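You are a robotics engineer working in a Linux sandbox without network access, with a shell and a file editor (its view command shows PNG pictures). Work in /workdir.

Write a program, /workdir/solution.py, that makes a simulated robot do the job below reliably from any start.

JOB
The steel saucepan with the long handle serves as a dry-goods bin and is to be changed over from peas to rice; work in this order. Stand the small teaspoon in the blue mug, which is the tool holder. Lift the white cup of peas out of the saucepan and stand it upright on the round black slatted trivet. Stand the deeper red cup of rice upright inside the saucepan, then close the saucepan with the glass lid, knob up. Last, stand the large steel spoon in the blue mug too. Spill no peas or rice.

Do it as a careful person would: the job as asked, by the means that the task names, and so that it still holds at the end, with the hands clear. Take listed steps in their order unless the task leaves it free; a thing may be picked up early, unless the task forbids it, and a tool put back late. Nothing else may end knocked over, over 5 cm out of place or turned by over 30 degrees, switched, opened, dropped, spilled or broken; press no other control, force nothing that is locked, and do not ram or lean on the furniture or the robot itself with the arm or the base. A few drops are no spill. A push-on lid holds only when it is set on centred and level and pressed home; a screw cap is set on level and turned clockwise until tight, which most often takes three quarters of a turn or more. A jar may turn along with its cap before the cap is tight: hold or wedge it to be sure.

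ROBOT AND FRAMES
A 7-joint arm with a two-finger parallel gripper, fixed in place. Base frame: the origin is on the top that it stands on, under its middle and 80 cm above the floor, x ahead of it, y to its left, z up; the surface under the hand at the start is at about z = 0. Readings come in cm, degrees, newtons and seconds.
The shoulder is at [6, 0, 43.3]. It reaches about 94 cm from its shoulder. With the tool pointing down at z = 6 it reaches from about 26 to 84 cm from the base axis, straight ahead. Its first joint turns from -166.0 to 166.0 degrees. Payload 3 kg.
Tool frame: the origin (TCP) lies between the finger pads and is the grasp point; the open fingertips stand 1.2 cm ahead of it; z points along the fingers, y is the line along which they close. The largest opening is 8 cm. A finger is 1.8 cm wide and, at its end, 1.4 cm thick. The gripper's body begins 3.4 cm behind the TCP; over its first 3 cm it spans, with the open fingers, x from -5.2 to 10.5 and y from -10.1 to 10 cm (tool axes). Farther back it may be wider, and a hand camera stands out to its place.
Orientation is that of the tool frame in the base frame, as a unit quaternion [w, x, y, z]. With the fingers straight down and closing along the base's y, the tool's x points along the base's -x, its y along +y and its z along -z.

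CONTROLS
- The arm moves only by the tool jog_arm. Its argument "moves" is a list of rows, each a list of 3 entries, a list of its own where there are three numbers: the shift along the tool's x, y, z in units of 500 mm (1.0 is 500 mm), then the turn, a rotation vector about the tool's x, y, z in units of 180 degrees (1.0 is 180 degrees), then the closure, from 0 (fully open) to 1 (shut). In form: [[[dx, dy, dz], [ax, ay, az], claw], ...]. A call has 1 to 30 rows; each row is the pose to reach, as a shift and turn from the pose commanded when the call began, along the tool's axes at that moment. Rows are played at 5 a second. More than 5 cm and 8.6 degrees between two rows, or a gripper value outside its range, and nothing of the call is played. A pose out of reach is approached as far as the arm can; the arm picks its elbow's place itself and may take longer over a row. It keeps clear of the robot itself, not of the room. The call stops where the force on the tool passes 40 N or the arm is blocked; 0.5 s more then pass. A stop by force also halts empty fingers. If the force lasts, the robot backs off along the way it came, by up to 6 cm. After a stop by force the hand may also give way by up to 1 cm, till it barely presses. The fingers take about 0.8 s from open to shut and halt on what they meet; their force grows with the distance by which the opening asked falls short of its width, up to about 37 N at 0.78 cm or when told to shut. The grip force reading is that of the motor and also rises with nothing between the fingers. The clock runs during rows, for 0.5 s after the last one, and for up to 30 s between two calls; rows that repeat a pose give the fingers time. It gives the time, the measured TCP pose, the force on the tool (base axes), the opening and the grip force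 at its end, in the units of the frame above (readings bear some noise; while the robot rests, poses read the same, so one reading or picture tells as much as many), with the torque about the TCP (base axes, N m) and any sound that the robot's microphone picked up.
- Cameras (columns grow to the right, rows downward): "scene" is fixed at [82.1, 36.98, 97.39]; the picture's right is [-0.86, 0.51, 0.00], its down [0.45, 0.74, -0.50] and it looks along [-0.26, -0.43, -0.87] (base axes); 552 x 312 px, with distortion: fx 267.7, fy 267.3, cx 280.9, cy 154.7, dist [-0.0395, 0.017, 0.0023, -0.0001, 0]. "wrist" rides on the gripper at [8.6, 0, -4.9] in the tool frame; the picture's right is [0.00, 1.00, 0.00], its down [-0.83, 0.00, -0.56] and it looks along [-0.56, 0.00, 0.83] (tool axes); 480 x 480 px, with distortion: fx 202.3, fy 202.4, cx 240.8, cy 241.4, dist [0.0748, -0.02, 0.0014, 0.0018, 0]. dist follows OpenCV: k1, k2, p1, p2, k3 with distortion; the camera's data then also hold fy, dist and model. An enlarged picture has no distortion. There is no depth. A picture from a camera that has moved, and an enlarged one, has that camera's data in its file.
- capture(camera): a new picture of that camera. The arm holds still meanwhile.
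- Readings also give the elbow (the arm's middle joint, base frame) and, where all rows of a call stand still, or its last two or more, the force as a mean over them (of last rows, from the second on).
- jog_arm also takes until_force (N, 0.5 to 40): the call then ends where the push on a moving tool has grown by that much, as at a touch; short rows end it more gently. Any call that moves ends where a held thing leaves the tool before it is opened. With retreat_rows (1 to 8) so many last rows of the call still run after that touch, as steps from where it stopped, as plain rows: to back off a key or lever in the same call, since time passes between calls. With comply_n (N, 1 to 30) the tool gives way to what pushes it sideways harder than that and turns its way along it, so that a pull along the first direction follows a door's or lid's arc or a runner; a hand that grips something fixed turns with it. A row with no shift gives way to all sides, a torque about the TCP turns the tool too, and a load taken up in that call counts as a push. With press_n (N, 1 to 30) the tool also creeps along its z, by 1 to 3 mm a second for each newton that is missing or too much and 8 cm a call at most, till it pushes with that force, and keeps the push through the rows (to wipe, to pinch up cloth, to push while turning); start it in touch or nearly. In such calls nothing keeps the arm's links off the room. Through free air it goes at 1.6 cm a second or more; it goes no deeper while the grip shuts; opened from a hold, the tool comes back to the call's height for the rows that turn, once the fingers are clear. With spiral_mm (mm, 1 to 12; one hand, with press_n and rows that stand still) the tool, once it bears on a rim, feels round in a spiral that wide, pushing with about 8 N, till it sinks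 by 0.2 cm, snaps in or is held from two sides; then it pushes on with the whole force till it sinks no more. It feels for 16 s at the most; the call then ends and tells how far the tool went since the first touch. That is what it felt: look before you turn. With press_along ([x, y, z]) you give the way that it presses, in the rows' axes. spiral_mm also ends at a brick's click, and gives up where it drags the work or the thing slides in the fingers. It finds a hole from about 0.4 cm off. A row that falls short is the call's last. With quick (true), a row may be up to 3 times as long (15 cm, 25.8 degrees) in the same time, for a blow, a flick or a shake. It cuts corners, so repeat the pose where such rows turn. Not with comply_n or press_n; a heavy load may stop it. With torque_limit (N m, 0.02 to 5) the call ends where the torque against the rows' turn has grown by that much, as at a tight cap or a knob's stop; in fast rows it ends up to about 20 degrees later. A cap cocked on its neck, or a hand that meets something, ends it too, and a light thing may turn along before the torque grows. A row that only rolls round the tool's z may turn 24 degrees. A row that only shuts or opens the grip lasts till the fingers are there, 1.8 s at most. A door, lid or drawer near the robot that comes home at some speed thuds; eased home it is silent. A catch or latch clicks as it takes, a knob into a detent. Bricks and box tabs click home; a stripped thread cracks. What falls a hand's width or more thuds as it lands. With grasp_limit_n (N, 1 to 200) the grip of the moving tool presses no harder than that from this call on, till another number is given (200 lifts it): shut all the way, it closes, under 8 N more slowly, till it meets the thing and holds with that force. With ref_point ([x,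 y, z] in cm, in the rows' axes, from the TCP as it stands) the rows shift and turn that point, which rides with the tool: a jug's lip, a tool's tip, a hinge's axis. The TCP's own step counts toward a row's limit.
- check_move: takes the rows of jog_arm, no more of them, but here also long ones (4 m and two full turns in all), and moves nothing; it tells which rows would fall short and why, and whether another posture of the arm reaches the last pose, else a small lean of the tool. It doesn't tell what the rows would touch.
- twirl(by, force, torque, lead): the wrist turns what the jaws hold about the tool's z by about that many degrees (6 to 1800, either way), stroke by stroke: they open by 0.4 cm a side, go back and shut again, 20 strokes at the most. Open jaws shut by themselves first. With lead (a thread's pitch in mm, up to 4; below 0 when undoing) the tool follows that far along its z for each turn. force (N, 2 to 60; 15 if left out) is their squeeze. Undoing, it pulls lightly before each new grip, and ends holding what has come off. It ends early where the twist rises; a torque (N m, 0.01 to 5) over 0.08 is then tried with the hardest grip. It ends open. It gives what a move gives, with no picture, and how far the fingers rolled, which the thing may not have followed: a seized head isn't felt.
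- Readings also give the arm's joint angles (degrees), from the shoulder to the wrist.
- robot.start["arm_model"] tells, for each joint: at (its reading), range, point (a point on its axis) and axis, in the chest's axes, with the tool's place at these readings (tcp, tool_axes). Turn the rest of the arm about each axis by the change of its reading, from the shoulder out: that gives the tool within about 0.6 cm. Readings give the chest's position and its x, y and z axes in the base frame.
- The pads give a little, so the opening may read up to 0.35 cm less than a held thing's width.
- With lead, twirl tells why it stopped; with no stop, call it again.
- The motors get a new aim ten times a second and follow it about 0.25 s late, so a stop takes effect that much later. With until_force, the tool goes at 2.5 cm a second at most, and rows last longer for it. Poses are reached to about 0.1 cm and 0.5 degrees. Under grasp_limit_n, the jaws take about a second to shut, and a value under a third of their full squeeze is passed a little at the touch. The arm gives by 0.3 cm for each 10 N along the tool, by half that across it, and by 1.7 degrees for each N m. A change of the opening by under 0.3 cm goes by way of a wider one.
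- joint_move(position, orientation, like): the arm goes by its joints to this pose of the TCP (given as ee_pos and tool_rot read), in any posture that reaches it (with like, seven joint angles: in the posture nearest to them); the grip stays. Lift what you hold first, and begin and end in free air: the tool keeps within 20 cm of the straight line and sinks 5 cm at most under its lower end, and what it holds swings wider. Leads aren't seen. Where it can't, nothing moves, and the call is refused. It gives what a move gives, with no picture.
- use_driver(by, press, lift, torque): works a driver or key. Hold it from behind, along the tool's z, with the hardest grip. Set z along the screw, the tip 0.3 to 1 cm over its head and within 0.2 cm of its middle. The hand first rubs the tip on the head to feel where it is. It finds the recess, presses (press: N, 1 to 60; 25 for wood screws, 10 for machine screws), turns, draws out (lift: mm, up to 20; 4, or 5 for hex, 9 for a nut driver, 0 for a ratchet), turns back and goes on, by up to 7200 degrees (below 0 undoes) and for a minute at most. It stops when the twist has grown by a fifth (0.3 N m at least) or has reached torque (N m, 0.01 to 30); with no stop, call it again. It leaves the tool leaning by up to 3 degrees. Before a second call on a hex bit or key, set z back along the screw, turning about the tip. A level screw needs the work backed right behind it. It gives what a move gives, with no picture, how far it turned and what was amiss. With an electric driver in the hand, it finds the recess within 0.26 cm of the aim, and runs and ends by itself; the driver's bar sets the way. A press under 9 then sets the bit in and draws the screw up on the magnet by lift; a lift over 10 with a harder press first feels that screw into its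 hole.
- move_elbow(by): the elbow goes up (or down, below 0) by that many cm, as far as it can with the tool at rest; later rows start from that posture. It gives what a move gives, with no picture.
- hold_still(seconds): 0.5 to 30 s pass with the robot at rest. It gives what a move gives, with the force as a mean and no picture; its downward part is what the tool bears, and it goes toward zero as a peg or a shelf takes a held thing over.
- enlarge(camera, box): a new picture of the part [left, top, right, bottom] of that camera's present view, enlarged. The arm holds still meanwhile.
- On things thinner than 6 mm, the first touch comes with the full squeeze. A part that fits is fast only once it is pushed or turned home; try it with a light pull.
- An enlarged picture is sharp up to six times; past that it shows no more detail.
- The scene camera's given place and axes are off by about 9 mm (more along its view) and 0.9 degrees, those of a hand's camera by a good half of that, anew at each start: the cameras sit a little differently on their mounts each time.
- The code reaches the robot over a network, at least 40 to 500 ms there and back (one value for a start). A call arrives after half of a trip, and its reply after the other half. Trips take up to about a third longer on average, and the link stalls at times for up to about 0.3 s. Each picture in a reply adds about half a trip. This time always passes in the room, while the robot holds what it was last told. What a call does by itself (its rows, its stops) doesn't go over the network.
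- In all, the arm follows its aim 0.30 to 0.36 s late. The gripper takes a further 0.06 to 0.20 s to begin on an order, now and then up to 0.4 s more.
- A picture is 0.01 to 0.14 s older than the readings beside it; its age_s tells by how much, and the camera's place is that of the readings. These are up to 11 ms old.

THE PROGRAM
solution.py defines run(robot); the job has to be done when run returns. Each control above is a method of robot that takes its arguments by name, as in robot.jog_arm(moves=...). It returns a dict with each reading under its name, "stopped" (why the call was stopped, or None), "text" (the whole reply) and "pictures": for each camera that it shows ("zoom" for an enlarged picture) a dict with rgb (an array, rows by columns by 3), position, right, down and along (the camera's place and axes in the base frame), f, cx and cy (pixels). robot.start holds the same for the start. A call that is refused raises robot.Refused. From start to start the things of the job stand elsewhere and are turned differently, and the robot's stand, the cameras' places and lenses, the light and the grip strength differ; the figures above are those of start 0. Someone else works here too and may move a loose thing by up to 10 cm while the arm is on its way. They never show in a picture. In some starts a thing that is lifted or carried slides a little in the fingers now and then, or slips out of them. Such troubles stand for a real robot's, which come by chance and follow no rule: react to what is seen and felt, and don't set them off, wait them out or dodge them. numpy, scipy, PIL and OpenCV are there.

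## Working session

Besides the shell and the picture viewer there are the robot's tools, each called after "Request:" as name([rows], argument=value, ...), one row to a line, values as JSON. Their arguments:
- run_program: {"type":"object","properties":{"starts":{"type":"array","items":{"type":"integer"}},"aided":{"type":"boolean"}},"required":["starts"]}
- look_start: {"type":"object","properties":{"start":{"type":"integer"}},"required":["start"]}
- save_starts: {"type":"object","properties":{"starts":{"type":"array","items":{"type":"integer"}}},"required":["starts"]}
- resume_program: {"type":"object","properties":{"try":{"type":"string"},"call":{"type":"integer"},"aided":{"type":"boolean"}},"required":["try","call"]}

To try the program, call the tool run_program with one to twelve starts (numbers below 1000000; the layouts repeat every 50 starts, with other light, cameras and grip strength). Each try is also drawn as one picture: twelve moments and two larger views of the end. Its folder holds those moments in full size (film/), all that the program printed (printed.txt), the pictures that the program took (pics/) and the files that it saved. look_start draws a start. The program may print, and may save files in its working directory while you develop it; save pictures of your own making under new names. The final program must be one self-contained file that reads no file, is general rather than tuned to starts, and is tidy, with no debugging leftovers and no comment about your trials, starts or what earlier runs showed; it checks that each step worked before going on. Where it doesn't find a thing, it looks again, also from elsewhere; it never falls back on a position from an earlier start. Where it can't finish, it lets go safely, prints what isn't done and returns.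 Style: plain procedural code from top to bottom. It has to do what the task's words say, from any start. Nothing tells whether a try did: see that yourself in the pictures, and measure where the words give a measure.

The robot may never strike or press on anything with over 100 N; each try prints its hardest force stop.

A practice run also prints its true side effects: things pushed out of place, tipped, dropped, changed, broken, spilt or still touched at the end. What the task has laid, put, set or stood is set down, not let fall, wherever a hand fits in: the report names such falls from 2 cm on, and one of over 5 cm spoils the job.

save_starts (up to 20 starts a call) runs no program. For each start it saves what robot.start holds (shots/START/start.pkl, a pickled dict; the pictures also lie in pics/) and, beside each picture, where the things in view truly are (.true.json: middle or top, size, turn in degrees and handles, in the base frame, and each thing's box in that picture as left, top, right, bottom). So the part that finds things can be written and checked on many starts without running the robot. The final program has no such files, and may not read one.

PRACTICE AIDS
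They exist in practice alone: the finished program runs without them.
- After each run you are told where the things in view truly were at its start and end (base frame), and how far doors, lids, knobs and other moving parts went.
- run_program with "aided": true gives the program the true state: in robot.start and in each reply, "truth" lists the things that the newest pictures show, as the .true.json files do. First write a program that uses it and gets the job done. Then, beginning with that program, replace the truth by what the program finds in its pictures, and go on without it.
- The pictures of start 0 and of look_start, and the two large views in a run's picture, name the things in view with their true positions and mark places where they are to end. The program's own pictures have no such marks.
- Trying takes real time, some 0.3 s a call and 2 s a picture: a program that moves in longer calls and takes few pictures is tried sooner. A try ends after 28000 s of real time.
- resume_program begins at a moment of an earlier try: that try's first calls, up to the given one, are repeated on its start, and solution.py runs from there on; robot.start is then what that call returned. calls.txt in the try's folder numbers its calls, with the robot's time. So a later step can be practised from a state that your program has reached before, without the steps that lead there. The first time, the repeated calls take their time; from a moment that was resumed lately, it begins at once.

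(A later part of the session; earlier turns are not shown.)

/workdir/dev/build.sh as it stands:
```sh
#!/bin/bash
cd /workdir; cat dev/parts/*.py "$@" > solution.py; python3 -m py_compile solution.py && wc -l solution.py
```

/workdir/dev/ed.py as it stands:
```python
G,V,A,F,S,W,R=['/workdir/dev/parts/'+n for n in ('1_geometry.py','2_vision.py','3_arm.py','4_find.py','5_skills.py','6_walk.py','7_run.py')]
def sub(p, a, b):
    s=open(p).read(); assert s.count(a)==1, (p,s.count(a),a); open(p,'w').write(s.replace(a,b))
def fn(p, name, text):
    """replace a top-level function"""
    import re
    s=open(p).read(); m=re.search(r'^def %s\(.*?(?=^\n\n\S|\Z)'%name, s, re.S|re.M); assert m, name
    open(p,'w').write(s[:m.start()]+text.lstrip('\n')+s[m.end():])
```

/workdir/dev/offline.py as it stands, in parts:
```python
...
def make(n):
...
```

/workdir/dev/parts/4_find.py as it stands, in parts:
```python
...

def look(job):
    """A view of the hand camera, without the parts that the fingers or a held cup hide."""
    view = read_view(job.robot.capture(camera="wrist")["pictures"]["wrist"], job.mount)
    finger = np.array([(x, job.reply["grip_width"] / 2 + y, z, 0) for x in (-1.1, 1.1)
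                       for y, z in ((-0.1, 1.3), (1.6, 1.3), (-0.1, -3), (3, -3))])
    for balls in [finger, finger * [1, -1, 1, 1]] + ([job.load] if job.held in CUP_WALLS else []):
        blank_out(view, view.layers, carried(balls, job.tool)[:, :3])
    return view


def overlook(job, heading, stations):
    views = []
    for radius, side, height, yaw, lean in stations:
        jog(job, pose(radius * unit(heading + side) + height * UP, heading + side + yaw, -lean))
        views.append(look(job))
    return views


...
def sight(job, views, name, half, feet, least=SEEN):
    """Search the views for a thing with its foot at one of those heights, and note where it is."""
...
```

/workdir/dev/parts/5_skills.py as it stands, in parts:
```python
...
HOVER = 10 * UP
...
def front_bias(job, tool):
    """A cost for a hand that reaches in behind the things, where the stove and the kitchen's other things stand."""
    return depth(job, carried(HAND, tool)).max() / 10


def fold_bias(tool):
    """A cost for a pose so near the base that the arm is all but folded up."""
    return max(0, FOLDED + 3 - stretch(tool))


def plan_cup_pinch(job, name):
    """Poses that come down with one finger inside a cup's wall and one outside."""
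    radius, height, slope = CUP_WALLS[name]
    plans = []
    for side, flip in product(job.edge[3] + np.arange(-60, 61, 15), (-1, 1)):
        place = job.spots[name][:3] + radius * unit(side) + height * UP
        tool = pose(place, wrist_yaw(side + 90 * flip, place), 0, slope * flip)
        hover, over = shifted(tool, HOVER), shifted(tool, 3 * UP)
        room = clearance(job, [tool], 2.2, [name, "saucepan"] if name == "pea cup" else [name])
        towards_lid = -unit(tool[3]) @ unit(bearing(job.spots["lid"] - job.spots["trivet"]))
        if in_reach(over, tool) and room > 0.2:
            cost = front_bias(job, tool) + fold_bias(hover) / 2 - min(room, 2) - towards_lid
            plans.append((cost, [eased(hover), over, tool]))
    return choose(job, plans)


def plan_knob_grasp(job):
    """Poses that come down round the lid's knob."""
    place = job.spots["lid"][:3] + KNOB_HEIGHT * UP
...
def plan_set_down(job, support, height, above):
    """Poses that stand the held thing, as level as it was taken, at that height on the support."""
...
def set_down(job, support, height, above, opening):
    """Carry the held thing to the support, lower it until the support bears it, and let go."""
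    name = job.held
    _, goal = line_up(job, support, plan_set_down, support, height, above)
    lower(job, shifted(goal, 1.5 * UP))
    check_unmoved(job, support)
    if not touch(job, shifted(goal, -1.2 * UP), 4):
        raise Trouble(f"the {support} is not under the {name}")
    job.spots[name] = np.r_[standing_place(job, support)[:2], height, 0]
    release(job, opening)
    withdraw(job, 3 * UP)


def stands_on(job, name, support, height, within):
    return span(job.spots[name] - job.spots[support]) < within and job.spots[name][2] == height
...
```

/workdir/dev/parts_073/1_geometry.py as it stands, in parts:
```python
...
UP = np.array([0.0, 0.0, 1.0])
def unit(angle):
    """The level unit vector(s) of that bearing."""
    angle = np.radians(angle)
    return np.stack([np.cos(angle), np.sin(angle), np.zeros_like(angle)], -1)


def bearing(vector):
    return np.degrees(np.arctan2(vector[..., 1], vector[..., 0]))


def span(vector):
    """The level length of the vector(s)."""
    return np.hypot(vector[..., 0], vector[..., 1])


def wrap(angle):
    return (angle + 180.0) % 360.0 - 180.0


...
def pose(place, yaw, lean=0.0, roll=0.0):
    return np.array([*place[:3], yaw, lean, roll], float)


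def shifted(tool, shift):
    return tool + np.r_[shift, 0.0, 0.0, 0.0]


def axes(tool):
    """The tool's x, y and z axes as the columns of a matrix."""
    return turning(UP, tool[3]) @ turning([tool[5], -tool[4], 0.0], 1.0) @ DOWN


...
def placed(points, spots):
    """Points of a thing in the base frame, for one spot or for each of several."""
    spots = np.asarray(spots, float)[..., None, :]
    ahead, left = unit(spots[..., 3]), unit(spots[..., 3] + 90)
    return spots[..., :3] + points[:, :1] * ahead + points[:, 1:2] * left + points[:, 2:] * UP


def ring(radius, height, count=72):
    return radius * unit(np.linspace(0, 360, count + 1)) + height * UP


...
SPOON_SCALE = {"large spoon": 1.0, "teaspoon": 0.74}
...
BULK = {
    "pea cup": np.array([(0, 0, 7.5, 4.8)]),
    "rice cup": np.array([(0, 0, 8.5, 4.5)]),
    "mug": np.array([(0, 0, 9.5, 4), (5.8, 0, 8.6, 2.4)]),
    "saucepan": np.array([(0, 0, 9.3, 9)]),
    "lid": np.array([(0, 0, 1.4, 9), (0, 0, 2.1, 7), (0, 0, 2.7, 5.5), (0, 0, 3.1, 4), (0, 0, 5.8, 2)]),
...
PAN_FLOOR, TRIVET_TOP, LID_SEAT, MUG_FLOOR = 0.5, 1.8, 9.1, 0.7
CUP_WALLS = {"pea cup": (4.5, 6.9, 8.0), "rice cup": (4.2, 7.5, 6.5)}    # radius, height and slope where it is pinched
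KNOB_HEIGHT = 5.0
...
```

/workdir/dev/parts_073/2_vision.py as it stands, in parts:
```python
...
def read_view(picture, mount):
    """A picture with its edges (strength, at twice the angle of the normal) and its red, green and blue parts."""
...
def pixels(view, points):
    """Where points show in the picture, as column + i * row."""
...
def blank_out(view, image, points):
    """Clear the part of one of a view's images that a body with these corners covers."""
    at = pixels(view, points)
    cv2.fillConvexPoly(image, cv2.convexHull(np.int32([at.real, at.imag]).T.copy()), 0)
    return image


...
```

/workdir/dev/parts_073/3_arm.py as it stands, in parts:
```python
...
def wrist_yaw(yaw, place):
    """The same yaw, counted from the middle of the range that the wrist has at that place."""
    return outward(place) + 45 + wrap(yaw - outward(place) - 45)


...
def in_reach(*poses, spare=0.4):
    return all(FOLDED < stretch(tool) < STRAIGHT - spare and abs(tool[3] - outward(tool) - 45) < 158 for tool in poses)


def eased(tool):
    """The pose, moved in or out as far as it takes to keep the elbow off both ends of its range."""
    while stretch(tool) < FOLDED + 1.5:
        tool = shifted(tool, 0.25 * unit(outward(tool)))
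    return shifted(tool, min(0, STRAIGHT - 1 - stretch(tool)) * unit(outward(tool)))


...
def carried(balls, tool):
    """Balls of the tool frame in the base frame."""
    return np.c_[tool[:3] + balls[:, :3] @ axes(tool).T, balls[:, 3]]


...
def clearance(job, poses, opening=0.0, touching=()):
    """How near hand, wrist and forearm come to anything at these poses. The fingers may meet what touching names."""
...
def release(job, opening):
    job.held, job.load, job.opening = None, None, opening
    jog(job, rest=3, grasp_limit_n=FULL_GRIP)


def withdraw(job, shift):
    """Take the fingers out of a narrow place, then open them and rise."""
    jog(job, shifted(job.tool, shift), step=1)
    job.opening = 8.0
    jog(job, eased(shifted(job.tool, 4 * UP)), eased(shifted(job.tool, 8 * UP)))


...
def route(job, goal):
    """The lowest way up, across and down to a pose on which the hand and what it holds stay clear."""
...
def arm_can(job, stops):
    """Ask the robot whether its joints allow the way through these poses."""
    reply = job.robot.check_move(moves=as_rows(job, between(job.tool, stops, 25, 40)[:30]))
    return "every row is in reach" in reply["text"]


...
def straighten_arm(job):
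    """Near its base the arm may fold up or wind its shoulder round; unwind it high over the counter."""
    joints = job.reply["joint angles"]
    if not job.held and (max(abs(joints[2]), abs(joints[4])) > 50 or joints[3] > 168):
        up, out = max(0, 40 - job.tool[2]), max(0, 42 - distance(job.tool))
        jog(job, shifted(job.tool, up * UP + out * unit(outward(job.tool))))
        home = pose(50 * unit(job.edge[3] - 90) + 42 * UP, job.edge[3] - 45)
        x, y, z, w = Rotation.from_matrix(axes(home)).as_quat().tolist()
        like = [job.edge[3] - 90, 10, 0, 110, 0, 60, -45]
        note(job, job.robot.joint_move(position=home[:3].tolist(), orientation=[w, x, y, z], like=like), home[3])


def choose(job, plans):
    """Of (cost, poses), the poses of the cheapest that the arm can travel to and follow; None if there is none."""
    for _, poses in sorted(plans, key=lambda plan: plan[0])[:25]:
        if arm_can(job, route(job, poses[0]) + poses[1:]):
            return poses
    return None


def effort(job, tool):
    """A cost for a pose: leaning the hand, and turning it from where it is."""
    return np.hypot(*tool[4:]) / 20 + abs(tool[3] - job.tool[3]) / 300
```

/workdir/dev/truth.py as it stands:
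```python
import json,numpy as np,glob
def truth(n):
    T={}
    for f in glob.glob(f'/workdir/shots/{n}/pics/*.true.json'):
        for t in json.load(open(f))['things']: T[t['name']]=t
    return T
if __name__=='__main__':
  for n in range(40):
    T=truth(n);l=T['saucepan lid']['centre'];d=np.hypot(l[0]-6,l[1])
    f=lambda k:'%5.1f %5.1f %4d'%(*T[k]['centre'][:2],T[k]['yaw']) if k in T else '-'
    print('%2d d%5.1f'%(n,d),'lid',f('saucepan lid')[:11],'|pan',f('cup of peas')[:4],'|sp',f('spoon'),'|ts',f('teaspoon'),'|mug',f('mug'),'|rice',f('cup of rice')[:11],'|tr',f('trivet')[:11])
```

```bash
cd /workdir; cp -r dev/parts dev/parts_074; cat > /tmp/e.py <<'EOF'
import sys
sys.path.insert(0,'dev')
from ed import *
sub(G, '''CUP_WALLS = {"pea cup": (4.5, 6.9, 8.0), "rice cup": (4.2, 7.5, 6.5)}    # radius, height and slope where it is pinched''',
 '''CUP_WALLS = {"pea cup": (4.4, 6.3, 8.0), "rice cup": (4.1, 6.8, 6.5)}    # radius, height and slope where it is pinched''')
fn(V, 'blank_out', '''def blank_out(view, image, *corners):
    """Clear the part of one of a view's images that a body with these corners covers; further corners mark a hole."""
    shown = [pixels(view, points) for points in corners]
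    return cv2.fillPoly(image, [cv2.convexHull(np.int32([at.real, at.imag]).T.copy()) for at in shown], 0)
''')
fn(F, 'look', '''def look(job):
    """A view of the hand camera, without the parts that the fingers, a held cup or the held lid's rim hide."""
    view = read_view(job.robot.capture(camera="wrist")["pictures"]["wrist"], job.mount)
    for side in (-1, 1):
        finger = np.array([(x, side * (job.reply["grip_width"] / 2 + y), z, 0) for x in (-1.1, 1.1)
                           for y, z in ((-0.1, 1.3), (1.6, 1.3), (-0.1, -3), (3, -3))])
        blank_out(view, view.layers, carried(finger, job.tool)[:, :3])
    if job.held and job.held not in SPOON_SCALE:
        hull = carried(job.load, job.tool)[:, :3]
        glass = [0.8 * hull + 0.2 * hull.mean(0)] if job.held == "lid" else []
        blank_out(view, view.layers, hull, *glass)
    return view
''')
sub(F, '''            views.append(look(job))
            if sight(job, views[-1:]''', '''            views.append(look(job))
            straighten_arm(job)
            if sight(job, views[-1:]''')
sub(A, '''    if not job.held and (max(abs(joints[2])''', '''    if job.held not in CUP_WALLS and (max(abs(joints[2])''')
fn(S, 'plan_cup_pinch', '''def plan_cup_pinch(job, name):
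    """Poses that come down with one finger inside a cup's wall and one outside, as deep as there is room."""
    (radius, height, slope), cup, pan = CUP_WALLS[name], job.spots[name], job.spots["saucepan"]
    in_pan, plans = span(cup - pan) < 9, []
    sides = job.edge[3] + (np.arange(-120, 121, 15) if in_pan else np.arange(-60, 61, 15))
    for side, flip, short in product(sides, (-1, 1), (0, 0.6)):
        place = cup[:3] + radius * unit(side) + height * UP
        deepest = pose(place, wrist_yaw(side + 90 * flip, place), 0, slope * flip)
        tool, over = (shifted(deepest, -back * axes(deepest)[:, 2]) for back in (short, 3.5))
        hover = shifted(over, HOVER - 3 * UP)
        room = clearance(job, [tool], 2.2, [name, "saucepan"] if in_pan else [name])
        wedged = in_pan and span(place - pan) > 4.75 + short    # no room for the outer finger
        towards_lid = -unit(tool[3]) @ unit(bearing(job.spots["lid"] - job.spots["trivet"]))
        if in_reach(over, tool) and room > 0.2 and not wedged:
            cost = front_bias(job, tool) + fold_bias(hover) / 2 - min(room, 2) - towards_lid + 3 * short
            plans.append((cost, [eased(hover), over, tool]))
    return choose(job, plans)
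''')
sub(S, '''    release(job, opening)
    withdraw(job, 3 * UP)


def stands_on''', '''    release(job, opening)
    withdraw(job, -3.5 * axes(job.tool)[:, 2])


def stands_on''')
EOF
python3 /tmp/e.py; dev/build.sh dev/log.py; awk 'length>120' dev/parts/*.py; cat dev/offline.py | head -60; cat runs/074_start79/pics/173_wrist.json | head -30
```

```text
1480 solution.py
import sys; sys.path.insert(0,'/workdir'); sys.path.insert(0,'/workdir/dev')
import numpy as np, importlib.util
src=''.join(open(f).read() for f in sorted(__import__('glob').glob('/workdir/dev/%s/*.py'%__import__('os').environ.get('PARTS','parts'))))
M={}; exec(compile(src,'parts','exec'),M); globals().update({k:v for k,v in M.items() if not k.startswith('__')})
M['arm_can']=lambda job,stops: True
M['choose']=lambda job,plans: min(plans,key=lambda p:p[0])[1] if plans else None
from truth import truth
def make(n):
    T=truth(n); c=lambda k,z=0: np.r_[T[k]['centre'][:2],z,0.]
    S={}
    S['pea cup']=c('cup of peas',.5); S['saucepan']=c('cup of peas'); S['rice cup']=c('cup of rice'); S['lid']=c('saucepan lid'); S['trivet']=c('trivet')
    S['mug']=c('mug')-1.9*np.r_[unit(np.float64(T['mug']['yaw'])),0]
    for a,b in (('large spoon','spoon'),('teaspoon','teaspoon')): S[a]=np.r_[T[b]['centre'][:2],0,T[b]['yaw']]
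    across=T['saucepan']['yaw']+180.
    job=SimpleNamespace(spots=S,in_mug=[],held=None,load=None,opening=8.,attempt=0,tool=pose([60,0,40],45),edge=np.r_[S['saucepan'][:3]+32.85*unit(np.float64(across)),across])
    S['mug'][3]=T['mug']['yaw']; job.mugyaw=T['mug']['yaw']
    return job
def after_cups(job):
    S=job.spots; S.pop('teaspoon',0); job.in_mug=['teaspoon']
    S['pea cup']=np.r_[S['trivet'][:2],1.8,0]; S['rice cup']=np.r_[S['saucepan'][:2],.5,0]
def after_lid(job): job.spots['lid']=np.r_[job.spots['saucepan'][:2],9.1,0]
def way(job,name):
    if plan_pinch(job,name): return '.'
    return 'd' if plan_slide_to_pinch(job,name) else 'X'
{"position": [64.05, -18.7, 25.54], "right": [0.0349, -0.9994, 0.006], "down": [-0.9262, -0.03, 0.3759], "along": [-0.3754, -0.0187, -0.9266], "f": 202.3, "cx": 240.8, "cy": 241.4, "fy": 202.4, "dist": [0.0748, -0.02, 0.0014, 0.0018, 0], "model": "radial", "age_s": 0.026}
```

```bash
cd /workdir; cat > /tmp/e.py <<'EOF'
import sys
sys.path.insert(0,'dev')
from ed import *
sub(S, 'span(place - pan) > 4.75 + short ', 'span(place - pan) > 4.8 + short / 3 ')
fn(A, 'choose', '''def choose(job, plans):
    """Of (cost, poses), the poses of the cheapest that the arm can travel to and follow; None if there is none.

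    When a step keeps failing, chance weighs in more and more, so that other ways get their turn.
    """
    chance = np.random.default_rng(job.attempt).random(len(plans)) * max(0, job.attempt - 5) / 3
    for index in np.argsort([cost for cost, _ in plans] + chance)[:25]:
        poses = plans[index][1]
        if arm_can(job, route(job, poses[0]) + poses[1:]):
            return poses
    return None
''')
EOF
python3 /tmp/e.py; dev/build.sh dev/log.py
cat > /tmp/t.py <<'EOF'
import sys; sys.path.insert(0,'/workdir/dev')
from offline import *
def hold(job,name,poses):
    top, radius = BULK[name][0, 2:]
    hull = placed(np.vstack([ring(radius, 0, 24), ring(radius, top, 24)]), job.spots[name])
    job.held,job.grasp=name,(poses[-1],job.spots[name]); job.tool=poses[-1]; job.reply={'grip_width':.3}
    job.load=np.c_[(hull - poses[-1][:3]) @ axes(poses[-1]), np.zeros(len(hull))]
for n in range(40):
    job=make(n); job.spots.pop('teaspoon'); job.in_mug=['teaspoon']; out=[]
    for name,sup,h,ab in (('pea cup','trivet',1.8,5),('rice cup','saucepan',.5,11)):
        p=plan_cup_pinch(job,name)
        if p is None: out.append('NONE'); break
        side=wrap(bearing(p[-1]-np.r_[job.spots[name],0,0])-job.edge[3])
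        hold(job,name,p); q=plan_set_down(job,sup,h,ab)
        out.append('side %4d z %.1f roll %2d -> %s'%(round(side),p[-1][2],p[-1][5], 'NONE' if q is None else 'yaw %4d'%q[-1][3]))
        job.held=None; job.spots[name]=np.r_[job.spots[sup][:2],h,0]
    print(n,' | '.join(out))
job=make(19); job.spots.pop('teaspoon'); job.in_mug=['teaspoon']
for a in range(0,360,45):
  for far in (1,2,3.5):
    job.spots['pea cup']=job.spots['saucepan']+np.r_[far*unit(np.float64(a))[:2],.5,0]
    p=plan_cup_pinch(job,'pea cup'); print(a,far,p and (round(wrap(bearing(p[-1][:3]-job.spots['pea cup'][:3])-90)),round(p[-1][2],1)),end='; ')
EOF
python3 /tmp/t.py
```

```text
1485 solution.pyTraceback (most recent call last):
  File "/tmp/t.py", line 11, in <module>
    p=plan_cup_pinch(job,name)
  File "parts", line 773, in plan_cup_pinch
ValueError: operands could not be broadcast together with shapes (3,) (4,) 
```

```bash
cd /workdir; sed -i 's/span(place - pan) > 4.8/span(place - pan[:3]) > 4.8/' dev/parts/5_skills.py; python3 /tmp/t.py
```

```text
0 side    0 z 6.8 roll  8 -> yaw  105 | side   45 z 6.8 roll  6 -> yaw -120
1 side    0 z 6.8 roll  8 -> yaw   90 | side   45 z 6.8 roll  6 -> yaw -120
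2 side   60 z 6.8 roll  8 -> yaw  -90 | side   60 z 6.8 roll  6 -> yaw -120
3 side    0 z 6.8 roll  8 -> yaw  104 | side    0 z 6.8 roll  6 -> yaw  179
4 side    0 z 6.8 roll  8 -> yaw  150 | side    0 z 6.8 roll  6 -> yaw  180
5 side    0 z 6.8 roll  8 -> yaw  150 | side   45 z 6.8 roll  6 -> yaw -120
6 side    0 z 6.8 roll  8 -> yaw   90 | side   45 z 6.8 roll  6 -> yaw -120
7 side   60 z 6.8 roll  8 -> yaw  104 | side   45 z 6.8 roll  6 -> yaw -119
8 side   60 z 6.8 roll  8 -> yaw   90 | side   60 z 6.8 roll  6 -> yaw -119
9 side    0 z 6.8 roll  8 -> yaw  180 | side   45 z 6.8 roll  6 -> yaw -120
10 side    0 z 6.8 roll  8 -> yaw   90 | side  -15 z 6.8 roll  6 -> yaw  180
11 side    0 z 6.8 roll  8 -> yaw  105 | side  -60 z 6.8 roll  6 -> yaw  165
12 side    0 z 6.8 roll  8 -> yaw  209 | side   60 z 6.8 roll  6 -> yaw  -75
13 side    0 z 6.8 roll  8 -> yaw  105 | side   45 z 6.8 roll  6 -> yaw -120
14 side    0 z 6.8 roll  8 -> yaw  179 | side   60 z 6.8 roll  6 -> yaw -120
15 side    0 z 6.8 roll  8 -> yaw  104 | side  -30 z 6.8 roll  6 -> yaw  164
16 side    0 z 6.8 roll  8 -> yaw  180 | side   60 z 6.8 roll  6 -> yaw -120
17 side    0 z 6.8 roll  8 -> yaw  104 | side   60 z 6.8 roll  6 -> yaw -120
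18 side    0 z 6.8 roll  8 -> yaw  105 | side    0 z 6.8 roll  6 -> yaw  180
19 side    0 z 6.8 roll  8 -> yaw  120 | side   60 z 6.8 roll  6 -> yaw -120
20 side    0 z 6.8 roll  8 -> yaw  150 | side   60 z 6.8 roll  6 -> yaw -119
21 side   60 z 6.8 roll  8 -> yaw   45 | side    0 z 6.8 roll  6 -> yaw   45
22 side    0 z 6.8 roll  8 -> yaw  105 | side   60 z 6.8 roll  6 -> yaw -119
23 side    0 z 6.8 roll  8 -> yaw  105 | side    0 z 6.8 roll  6 -> yaw  180
24 side    0 z 6.8 roll  8 -> yaw  104 | side   30 z 6.8 roll  6 -> yaw -135
25 side    0 z 6.8 roll  8 -> yaw  224 | side  -15 z 6.8 roll  6 -> yaw  210
26 side    0 z 6.8 roll  8 -> yaw  105 | side   45 z 6.8 roll  6 -> yaw -120
27 side   60 z 6.8 roll  8 -> yaw    0 | side    0 z 6.8 roll  6 -> yaw   30
28 side   60 z 6.8 roll  8 -> yaw -120 | side   60 z 6.8 roll  6 -> yaw -119
29 side    0 z 6.8 roll  8 -> yaw  150 | side    0 z 6.8 roll  6 -> yaw  180
30 side    0 z 6.8 roll  8 -> yaw  104 | side  -45 z 6.8 roll  6 -> yaw  149
31 side    0 z 6.8 roll  8 -> yaw  150 | side   60 z 6.8 roll  6 -> yaw -120
32 side    0 z 6.8 roll  8 -> yaw  180 | side   45 z 6.8 roll  6 -> yaw -120
33 side    0 z 6.8 roll  8 -> yaw  120 | side    0 z 6.8 roll  6 -> yaw  179
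34 side    0 z 6.8 roll  8 -> yaw  105 | side    0 z 6.8 roll  6 -> yaw  179
35 side    0 z 6.8 roll  8 -> yaw  105 | side   45 z 6.8 roll  6 -> yaw -119
36 side    0 z 6.8 roll  8 -> yaw  105 | side   45 z 6.8 roll  6 -> yaw -120
37 side   60 z 6.8 roll  8 -> yaw  -90 | side    0 z 6.8 roll  6 -> yaw   29
38 side   60 z 6.8 roll  8 -> yaw   75 | side   30 z 6.8 roll  6 -> yaw -120
39 side    0 z 6.8 roll  8 -> yaw   90 | side   45 z 6.8 roll  6 -> yaw -119
0 1 (0, np.float64(6.8)); 0 2 (0, np.float64(7.4)); 0 3.5 (60, np.float64(7.4)); 45 1 (60, np.float64(6.8)); 45 2 (60, np.float64(6.8)); 45 3.5 (60, np.float64(7.4)); 90 1 (75, np.float64(6.8)); 90 2 (105, np.float64(6.8)); 90 3.5 (120, np.float64(7.4)); 135 1 (-30, np.float64(6.8)); 135 2 (-60, np.float64(6.8)); 135 3.5 (-60, np.float64(7.4)); 180 1 (0, np.float64(6.8)); 180 2 (-15, np.float64(6.8)); 180 3.5 (-15, np.float64(7.4)); 225 1 (0, np.float64(6.8)); 225 2 (0, np.float64(7.4)); 225 3.5 (0, np.float64(7.4)); 270 1 (60, np.float64(6.8)); 270 2 (75, np.float64(6.8)); 270 3.5 (0, np.float64(7.4)); 315 1 (-15, np.float64(6.8)); 315 2 (0, np.float64(7.4)); 315 3.5 (0, np.float64(7.4)); 
```

```bash
cd /workdir; dev/build.sh dev/log.py
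```

```text
1485 solution.py
```

Request:
run_program(starts=[69,74,80,79,85,88,89,60], aided=true)

```text
start 69: the program ran to its end; ended at 1751 s after 706 calls; force stops 0; side effects: none; picture: runs/075_start69/film.png
truly, at the start (base frame, cm): teaspoon middle [79.7, -3.5, 0.7], turned -10.0 degrees; mug middle [85.2, -21.4, 4.8], turned 94.0 degrees; cup of peas middle [67.0, -19.0, 4.3], turned 180.0 degrees; trivet middle [31.4, 2.0, 0.9], turned -83.0 degrees; cup of rice middle [51.2, -19.7, 4.3], turned 7.0 degrees; saucepan middle [67.0, -27.4, 4.9], turned -90.0 degrees; saucepan lid middle [108.8, 4.0, 2.9], turned 136.0 degrees; spoon middle [65.2, 4.8, 0.9], turned 105.0 degrees
truly, at the end (base frame, cm): teaspoon middle [82.6, -22.5, 7.4], turned -17.0 degrees; mug middle [85.2, -21.4, 4.8], turned 94.0 degrees; cup of peas middle [31.3, 2.1, 5.6], turned 134.0 degrees; trivet middle [31.4, 2.0, 0.9], turned -83.0 degrees; cup of rice middle [66.9, -18.8, 4.8], turned 6.0 degrees; saucepan middle [67.0, -27.2, 4.9], turned -90.0 degrees; saucepan lid middle [67.0, -19.1, 12.0], turned 154.0 degrees; spoon middle [83.1, -22.1, 9.6], turned -19.0 degrees; mortar middle [85.0, -38.0, 4.3], turned 180.0 degrees; garlic bulb middle [98.0, -21.0, 4.4], turned -160.0 degrees; carrot middle [108.0, -31.0, 3.4], turned -172.0 degrees; wooden board middle [108.0, -25.0, 0.9], turned -178.0 degrees; peeled quail egg middle [98.8, -43.3, 1.7], turned 0.0 degrees; steel bowl middle [75.0, -52.0, 4.3], turned 180.0 degrees; peeled quail egg middle [98.8, -46.8, 1.7], turned -17.0 degrees; peeled quail egg middle [103.2, -43.3, 1.7], turned -162.0 degrees
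truly, parts that move: left burner knob turns from 0 (shut) to 160 (open) degrees: 0 at the start, 0 to 0 on the way, 0 at the end; left pot cupboard door turns from 0 (shut) to 108 (open) degrees: 0 at the start, 0 to 0 on the way, 0 at the end; right pot cupboard door turns from 0 (shut) to 108 (open) degrees: 0 at the start, 0 to 0 on the way, 0 at the end; top counter unit drawer slides from 0 (shut) to 475 (open) mm: 0 at the start, 0 to 0 on the way, 0 at the end
Trouble: the fingers have lost the teaspoon.
Trouble: something is in the hand's way.
Trouble: something is in the hand's way.
Trouble: something is in the hand's way.
Trouble: something is in the hand's way.
Trouble: something is in the hand's way.
Trouble: something is in the hand's way.
Trouble: something is in the hand's way.
Trouble: something is in the hand's way.
Trouble: something is in the hand's way.
Trouble: the fingers have lost the large spoon.

start 74: the program ran to its end; ended at 612 s after 367 calls; force stops 0; side effects: saucepan lid is still touched; picture: runs/075_start74/film.png
truly, at the start (base frame, cm): teaspoon middle [55.7, 7.4, 0.7], turned 176.0 degrees; mug middle [63.6, -22.0, 4.8], turned 97.0 degrees; cup of peas middle [47.0, -19.0, 4.3], turned 180.0 degrees; trivet middle [24.1, 5.0, 0.9], turned 83.0 degrees; cup of rice middle [30.1, -31.4, 4.3], turned -54.0 degrees; saucepan middle [47.0, -27.3, 4.9], turned -90.0 degrees; saucepan lid middle [89.2, 3.8, 2.9], turned -50.0 degrees; spoon middle [50.8, -2.5, 0.9], turned 24.0 degrees
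truly, at the end (base frame, cm): teaspoon middle [65.4, -24.7, 6.9], turned 154.0 degrees; mug middle [63.6, -22.0, 4.8], turned 97.0 degrees; cup of peas middle [26.1, 5.1, 5.6], turned 60.0 degrees; trivet middle [24.1, 5.0, 0.9], turned 83.0 degrees; cup of rice middle [47.0, -18.7, 4.8], turned -38.0 degrees; saucepan middle [47.1, -27.0, 4.9], turned -89.0 degrees; saucepan lid middle [46.7, -18.8, 41.8], turned -77.0 degrees; spoon middle [50.8, -2.5, 0.9], turned 24.0 degrees
truly, parts that move: right pot cupboard door turns from 0 (shut) to 108 (open) degrees: 0 at the start, 0 to 0 on the way, 0 at the end; left pot cupboard door turns from 0 (shut) to 108 (open) degrees: 0 at the start, 0 to 0 on the way, 0 at the end; left burner knob turns from 0 (shut) to 160 (open) degrees: 0 at the start, 0 to 0 on the way, 0 at the end
Trouble: the fingers have lost the teaspoon.
Trouble: something is in the hand's way.
Trouble: something is in the hand's way.
Trouble: something is in the hand's way.
Trouble: something is in the hand's way.
Trouble: something is in the hand's way.
Trouble: something is in the hand's way.
Trouble: something is in the hand's way.
Trouble: something is in the hand's way.
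Trouble: something is in the hand's way.
Trouble: something is in the hand's way.
Trouble: it found no way there; nothing moved.
Trouble: it found no way there; nothing moved.
Trouble: it found no way there; nothing moved.
Trouble: it found no way there; nothing moved.
Trouble: it found no way there; nothing moved.
Trouble: it found no way there; nothing moved.
Trouble: it found no way there; nothing moved.
Trouble: it found no way there; nothing moved.
Trouble: it found no way there; nothing moved.
Trouble: it found no way there; nothing moved.
Trouble: it found no way there; nothing moved.
Trouble: it found no way there; nothing moved.
Trouble: it found no way there; nothing moved.
Trouble: it found no way there; nothing moved.
Trouble: it found no way there; nothing moved.
Trouble: it found no way there; nothing moved.
Trouble: it found no way there; nothing moved.
Trouble: it found no way there; nothing moved.
Trouble: it found no way there; nothing moved.
Trouble: it found no way there; nothing moved.
Trouble: it found no way there; nothing moved.
Trouble: it found no way there; nothing moved.
Trouble: it found no way there; nothing moved.
Trouble: it found no way there; nothing moved.
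Trouble: it found no way there; nothing moved.
Trouble: it found no way there; nothing moved.
Trouble: it found no way there; nothing moved.
Trouble: it found no way there; nothing moved.
Trouble: it found no way there; nothing moved.
Trouble: it found no way there; nothing moved.
Trouble: it found no way there; nothing moved.
Trouble: it found no way there; nothing moved.
Trouble: it found no way there; nothing moved.
Trouble: it found no way there; nothing moved.
Trouble: it found no way there; nothing moved.
Trouble: it found no way there; nothing moved.
Trouble: it found no way there; nothing moved.
Trouble: it found no way there; nothing moved.
Trouble: it found no way there; nothing moved.
Trouble: it found no way there; nothing moved.
Not done: lid onto the saucepan, large spoon into the mug.

start 80: the program ran to its end; ended at 504 s after 242 calls; force stops 0; side effects: none; picture: runs/075_start80/film.png
truly, at the start (base frame, cm): teaspoon middle [75.0, 4.3, 0.7], turned -30.0 degrees; mug middle [62.9, -22.8, 4.8], turned -180.0 degrees; cup of peas middle [47.0, -19.0, 4.3], turned 180.0 degrees; trivet middle [25.4, 4.5, 0.9], turned -180.0 degrees; cup of rice middle [29.7, -18.1, 4.3], turned -137.0 degrees; saucepan middle [47.0, -27.3, 4.9], turned -90.0 degrees; saucepan lid middle [92.7, 0.6, 2.9], turned -91.0 degrees; spoon middle [53.3, -4.4, 0.9], turned -15.0 degrees; aluminium pot middle [5.0, -41.5, 18.4], turned 180.0 degrees
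truly, at the end (base frame, cm): teaspoon middle [62.1, -21.8, 7.4], turned -21.0 degrees; mug middle [62.9, -22.8, 4.8], turned -180.0 degrees; cup of peas middle [26.2, 4.3, 5.6], turned 105.0 degrees; trivet middle [25.4, 4.5, 0.9], turned -180.0 degrees; cup of rice middle [47.0, -18.9, 4.8], turned -123.0 degrees; saucepan middle [47.0, -27.3, 4.9], turned -90.0 degrees; saucepan lid middle [47.0, -18.9, 12.0], turned -121.0 degrees; spoon middle [62.4, -21.2, 9.2], turned -37.0 degrees; garlic bulb middle [78.0, -21.0, 4.4], turned -160.0 degrees; mortar middle [65.0, -38.0, 4.3], turned 180.0 degrees; carrot middle [88.0, -31.0, 3.4], turned -172.0 degrees; wooden board middle [88.0, -25.0, 0.9], turned -178.0 degrees; peeled quail egg middle [78.8, -43.3, 1.7], turned 0.0 degrees; steel bowl middle [55.0, -52.0, 4.3], turned 180.0 degrees; peeled quail egg middle [78.8, -46.7, 1.7], turned -17.0 degrees; peeled quail egg middle [83.2, -43.3, 1.7], turned -162.0 degrees
truly, parts that move: left pot cupboard door turns from 0 (shut) to 108 (open) degrees: 0 at the start, 0 to 0 on the way, 0 at the end; left burner knob turns from 0 (shut) to 160 (open) degrees: 0 at the start, 0 to 0 on the way, 0 at the end; right pot cupboard door turns from 0 (shut) to 108 (open) degrees: 0 at the start, 0 to 0 on the way, 0 at the end
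Trouble: something is in the hand's way.
Trouble: something is in the hand's way.

start 79: the program ran to its end; ended at 519 s after 276 calls; force stops 0; side effects: none; picture: runs/075_start79/film.png
truly, at the start (base frame, cm): teaspoon middle [75.2, 4.6, 0.7], turned 91.0 degrees; mug middle [74.8, -16.1, 4.8], turned 87.0 degrees; cup of peas middle [57.0, -19.0, 4.3], turned 180.0 degrees; trivet middle [32.4, 5.1, 0.9], turned 146.0 degrees; cup of rice middle [41.0, -13.0, 4.3], turned 180.0 degrees; saucepan middle [57.0, -27.3, 4.9], turned -90.0 degrees; saucepan lid middle [95.6, 1.2, 2.9], turned -152.0 degrees; spoon middle [56.3, 5.1, 0.9], turned -97.0 degrees
truly, at the end (base frame, cm): teaspoon middle [73.1, -15.7, 7.4], turned -60.0 degrees; mug middle [74.8, -16.1, 4.8], turned 87.0 degrees; cup of peas middle [32.4, 5.1, 5.6], turned 150.0 degrees; trivet middle [32.4, 5.1, 0.9], turned 146.0 degrees; cup of rice middle [56.9, -18.9, 4.8], turned 179.0 degrees; saucepan middle [57.0, -27.2, 4.9], turned -90.0 degrees; saucepan lid middle [57.0, -19.1, 12.0], turned 103.0 degrees; spoon middle [71.9, -17.2, 9.2], turned -15.0 degrees; garlic bulb middle [88.0, -21.0, 4.4], turned -160.0 degrees; mortar middle [75.0, -38.0, 4.3], turned 180.0 degrees; carrot middle [98.0, -31.0, 3.4], turned -172.0 degrees; wooden board middle [98.0, -25.0, 0.9], turned -178.0 degrees; peeled quail egg middle [88.8, -43.3, 1.7], turned 0.0 degrees; steel bowl middle [65.0, -52.0, 4.3], turned 180.0 degrees; peeled quail egg middle [93.2, -43.3, 1.7], turned -162.0 degrees; peeled quail egg middle [88.8, -46.7, 1.7], turned -17.0 degrees
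truly, parts that move: left pot cupboard door turns from 0 (shut) to 108 (open) degrees: 0 at the start, 0 to 0 on the way, 0 at the end; left burner knob turns from 0 (shut) to 160 (open) degrees: 0 at the start, 0 to 0 on the way, 0 at the end; right pot cupboard door turns from 0 (shut) to 108 (open) degrees: 0 at the start, 0 to 0 on the way, 0 at the end
Trouble: something is in the hand's way.
Trouble: something is in the hand's way.
Trouble: something is in the hand's way.
Trouble: it found no way there; nothing moved.
Trouble: it found no way there; nothing moved.
Trouble: it found no way there; nothing moved.

start 85: the program ran to its end; ended at 557 s after 311 calls; force stops 0; side effects: none; picture: runs/075_start85/film.png
truly, at the start (base frame, cm): teaspoon middle [57.3, 7.7, 0.7], turned 157.0 degrees; mug middle [74.2, -19.4, 4.8], turned -82.0 degrees; cup of peas middle [57.0, -19.0, 4.3], turned 180.0 degrees; trivet middle [27.0, 4.2, 0.9], turned -119.0 degrees; cup of rice middle [41.2, -20.3, 4.3], turned -78.0 degrees; saucepan middle [57.0, -27.3, 4.9], turned -90.0 degrees; saucepan lid middle [97.9, 0.4, 2.9], turned -115.0 degrees; spoon middle [59.7, -0.1, 0.9], turned 180.0 degrees; quail egg middle [16.8, -45.9, 20.0], turned 25.0 degrees; quail egg middle [14.6, -44.6, 19.0], turned -111.0 degrees; aluminium pot middle [15.0, -41.5, 18.4], turned 180.0 degrees; quail egg middle [12.8, -46.3, 20.3], turned -171.0 degrees; quail egg middle [12.1, -44.4, 18.3], turned 93.0 degrees; skimmer middle [6.3, -38.5, 24.2], turned 149.0 degrees; pan support middle [13.7, -41.5, 11.0], turned 180.0 degrees; pestle middle [45.0, -55.0, 1.9], turned 180.0 degrees
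truly, at the end (base frame, cm): teaspoon middle [71.2, -17.1, 7.4], turned -16.0 degrees; mug middle [74.2, -19.4, 4.8], turned -82.0 degrees; cup of peas middle [27.0, 4.1, 5.6], turned 105.0 degrees; trivet middle [27.0, 4.2, 0.9], turned -119.0 degrees; cup of rice middle [57.0, -19.0, 4.8], turned -64.0 degrees; saucepan middle [57.0, -27.2, 4.9], turned -89.0 degrees; saucepan lid middle [56.8, -19.0, 12.0], turned -117.0 degrees; spoon middle [71.5, -16.9, 9.7], turned -15.0 degrees; garlic bulb middle [88.0, -21.0, 4.4], turned -160.0 degrees; mortar middle [75.0, -38.0, 4.3], turned 180.0 degrees; carrot middle [98.0, -31.0, 3.4], turned -172.0 degrees; wooden board middle [98.0, -25.0, 0.9], turned -178.0 degrees; peeled quail egg middle [88.8, -43.3, 1.7], turned 0.0 degrees; steel bowl middle [65.0, -52.0, 4.3], turned 180.0 degrees; peeled quail egg middle [93.2, -43.3, 1.7], turned -162.0 degrees; peeled quail egg middle [88.8, -46.8, 1.7], turned -17.0 degrees
truly, parts that move: right pot cupboard door turns from 0 (shut) to 108 (open) degrees: 0 at the start, 0 to 0 on the way, 0 at the end; left burner knob turns from 0 (shut) to 160 (open) degrees: 0 at the start, 0 to 0 on the way, 0 at the end; top counter unit drawer slides from 0 (shut) to 475 (open) mm: 0 at the start, 0 to 0 on the way, 0 at the end; left pot cupboard door turns from 0 (shut) to 108 (open) degrees: 0 at the start, 0 to 0 on the way, 0 at the end
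Trouble: something is in the hand's way.
Trouble: something is in the hand's way.
Trouble: something is in the hand's way.
Trouble: something is in the hand's way.
Trouble: something is in the hand's way.
Trouble: something is in the hand's way.
Trouble: something is in the hand's way.

start 88: the program ran to its end; ended at 716 s after 373 calls; force stops 0; side effects: none; picture: runs/075_start88/film.png
truly, at the start (base frame, cm): teaspoon middle [73.0, 7.2, 0.7], turned 98.0 degrees; mug middle [73.6, -21.5, 4.8], turned -3.0 degrees; cup of peas middle [57.0, -19.0, 4.3], turned 180.0 degrees; trivet middle [26.4, -5.1, 0.9], turned 142.0 degrees; cup of rice middle [39.3, -29.9, 4.3], turned 70.0 degrees; saucepan middle [57.0, -27.3, 4.9], turned -90.0 degrees; saucepan lid middle [93.8, 5.0, 2.9], turned -142.0 degrees; spoon middle [54.5, 7.7, 0.9], turned 25.0 degrees
truly, at the end (base frame, cm): teaspoon middle [69.2, -20.6, 7.4], turned -19.0 degrees; mug middle [73.6, -21.5, 4.8], turned -3.0 degrees; cup of peas middle [26.4, -5.1, 5.6], turned 0.0 degrees; trivet middle [26.4, -5.1, 0.9], turned 142.0 degrees; cup of rice middle [56.7, -18.7, 4.8], turned 101.0 degrees; saucepan middle [56.8, -27.0, 4.9], turned -88.0 degrees; saucepan lid middle [56.3, -18.8, 12.0], turned -160.0 degrees; spoon middle [69.3, -20.7, 9.6], turned -18.0 degrees; mortar middle [75.0, -38.0, 4.3], turned 180.0 degrees; garlic bulb middle [88.0, -21.0, 4.4], turned -160.0 degrees; carrot middle [98.0, -31.0, 3.4], turned -172.0 degrees; steel bowl middle [65.0, -52.0, 4.3], turned 180.0 degrees; peeled quail egg middle [88.8, -43.3, 1.7], turned 0.0 degrees; wooden board middle [98.0, -25.0, 0.9], turned -178.0 degrees; peeled quail egg middle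 [88.8, -46.8, 1.7], turned -17.0 degrees; peeled quail egg middle [93.2, -43.3, 1.7], turned -162.0 degrees
truly, parts that move: left burner knob turns from 0 (shut) to 160 (open) degrees: 0 at the start, 0 to 0 on the way, 0 at the end
Trouble: the teaspoon has moved.
Trouble: something is in the hand's way.
Trouble: something is in the hand's way.
Trouble: something is in the hand's way.
Trouble: something is in the hand's way.
Trouble: something is in the hand's way.
Trouble: something is in the hand's way.
Trouble: something is in the hand's way.
Trouble: something is in the hand's way.
Trouble: something is in the hand's way.
Trouble: something is in the hand's way.
Trouble: something is in the hand's way.

start 89: the program ran to its end; ended at 493 s after 234 calls; force stops 0; side effects: none; picture: runs/075_start89/film.png
truly, at the start (base frame, cm): teaspoon middle [70.1, 11.6, 0.7], turned 2.0 degrees; mug middle [79.3, -24.1, 4.8], turned -84.0 degrees; cup of peas middle [62.0, -19.0, 4.3], turned 180.0 degrees; trivet middle [26.5, -0.6, 0.9], turned -39.0 degrees; cup of rice middle [44.7, -21.7, 4.3], turned -80.0 degrees; saucepan middle [62.0, -27.3, 4.9], turned -90.0 degrees; saucepan lid middle [91.5, 3.0, 2.9], turned 144.0 degrees; spoon middle [52.8, 2.9, 0.9], turned -72.0 degrees; quail egg middle [24.7, -42.7, 18.5], turned -31.0 degrees; quail egg middle [21.8, -45.9, 20.0], turned 25.0 degrees; quail egg middle [23.9, -46.0, 18.0], turned -51.0 degrees; quail egg middle [22.2, -40.8, 18.1], turned -32.0 degrees; quail egg middle [22.0, -43.7, 17.5], turned -151.0 degrees; quail egg middle [19.6, -44.6, 19.0], turned -111.0 degrees; quail egg middle [21.7, -47.9, 18.0], turned -132.0 degrees; aluminium pot middle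 [20.0, -41.5, 18.4], turned 180.0 degrees
truly, at the end (base frame, cm): teaspoon middle [76.4, -21.7, 7.4], turned -18.0 degrees; mug middle [79.3, -24.1, 4.8], turned -84.0 degrees; cup of peas middle [26.7, -0.7, 5.6], turned 90.0 degrees; trivet middle [26.5, -0.6, 0.9], turned -39.0 degrees; cup of rice middle [61.9, -18.9, 4.8], turned -66.0 degrees; saucepan middle [62.0, -27.2, 4.9], turned -89.0 degrees; saucepan lid middle [62.0, -18.9, 12.0], turned 143.0 degrees; spoon middle [76.7, -21.6, 9.6], turned -17.0 degrees; mortar middle [80.0, -38.0, 4.3], turned 180.0 degrees; garlic bulb middle [93.0, -21.0, 4.4], turned -160.0 degrees; carrot middle [103.0, -31.0, 3.4], turned -172.0 degrees; wooden board middle [103.0, -25.0, 0.9], turned -178.0 degrees; peeled quail egg middle [93.8, -43.3, 1.7], turned 0.0 degrees; steel bowl middle [70.0, -52.0, 4.3], turned 180.0 degrees; peeled quail egg middle [93.8, -46.8, 1.7], turned -17.0 degrees; peeled quail egg middle [98.2, -43.3, 1.7], turned -162.0 degrees
truly, parts that move: right pot cupboard door turns from 0 (shut) to 108 (open) degrees: 0 at the start, 0 to 0 on the way, 0 at the end; left burner knob turns from 0 (shut) to 160 (open) degrees: 0 at the start, 0 to 0 on the way, 0 at the end; top counter unit drawer slides from 0 (shut) to 475 (open) mm: 0 at the start, 0 to 0 on the way, 0 at the end; left pot cupboard door turns from 0 (shut) to 108 (open) degrees: 0 at the start, 0 to 0 on the way, 0 at the end
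Trouble: something is in the hand's way.
Trouble: something is in the hand's way.
Trouble: something is in the hand's way.
Trouble: something is in the hand's way.

start 60: the program ran to its end; ended at 512 s after 287 calls; force stops 0; side effects: none; picture: runs/075_start60/film.png
truly, at the start (base frame, cm): teaspoon middle [81.6, -0.4, 0.7], turned -116.0 degrees; mug middle [68.0, -22.0, 4.8], turned 93.0 degrees; cup of peas middle [52.0, -19.0, 4.3], turned 180.0 degrees; trivet middle [26.8, 1.4, 0.9], turned 151.0 degrees; cup of rice middle [34.4, -20.6, 4.3], turned 69.0 degrees; saucepan middle [52.0, -27.3, 4.9], turned -90.0 degrees; saucepan lid middle [99.1, 5.1, 2.9], turned 170.0 degrees; spoon middle [60.1, -4.8, 0.9], turned 11.0 degrees
truly, at the end (base frame, cm): teaspoon middle [67.6, -21.1, 7.4], turned -83.0 degrees; mug middle [68.0, -22.0, 4.8], turned 93.0 degrees; cup of peas middle [27.0, 1.1, 5.6], turned 106.0 degrees; trivet middle [26.8, 1.4, 0.9], turned 151.0 degrees; cup of rice middle [52.0, -18.7, 4.8], turned 64.0 degrees; saucepan middle [52.0, -27.3, 4.9], turned -90.0 degrees; saucepan lid middle [51.9, -19.2, 12.0], turned 142.0 degrees; spoon middle [65.6, -22.8, 8.9], turned -24.0 degrees; mortar middle [70.0, -38.0, 4.3], turned 180.0 degrees; garlic bulb middle [83.0, -21.0, 4.4], turned -160.0 degrees; carrot middle [93.0, -31.0, 3.4], turned -172.0 degrees; steel bowl middle [60.0, -52.0, 4.3], turned 180.0 degrees; peeled quail egg middle [83.8, -43.3, 1.7], turned 0.0 degrees; wooden board middle [93.0, -25.0, 0.9], turned -178.0 degrees; peeled quail egg middle [83.8, -46.8, 1.7], turned -17.0 degrees; peeled quail egg middle [88.2, -43.3, 1.7], turned -162.0 degrees
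truly, parts that move: left pot cupboard door turns from 0 (shut) to 108 (open) degrees: 0 at the start, 0 to 0 on the way, 0 at the end; left burner knob turns from 0 (shut) to 160 (open) degrees: 0 at the start, 0 to 0 on the way, 0 at the end; right pot cupboard door turns from 0 (shut) to 108 (open) degrees: 0 at the start, 0 to 0 on the way, 0 at the end
Trouble: something is in the hand's way.
Trouble: something is in the hand's way.
Trouble: something is in the hand's way.
Trouble: the saucepan has moved.
```

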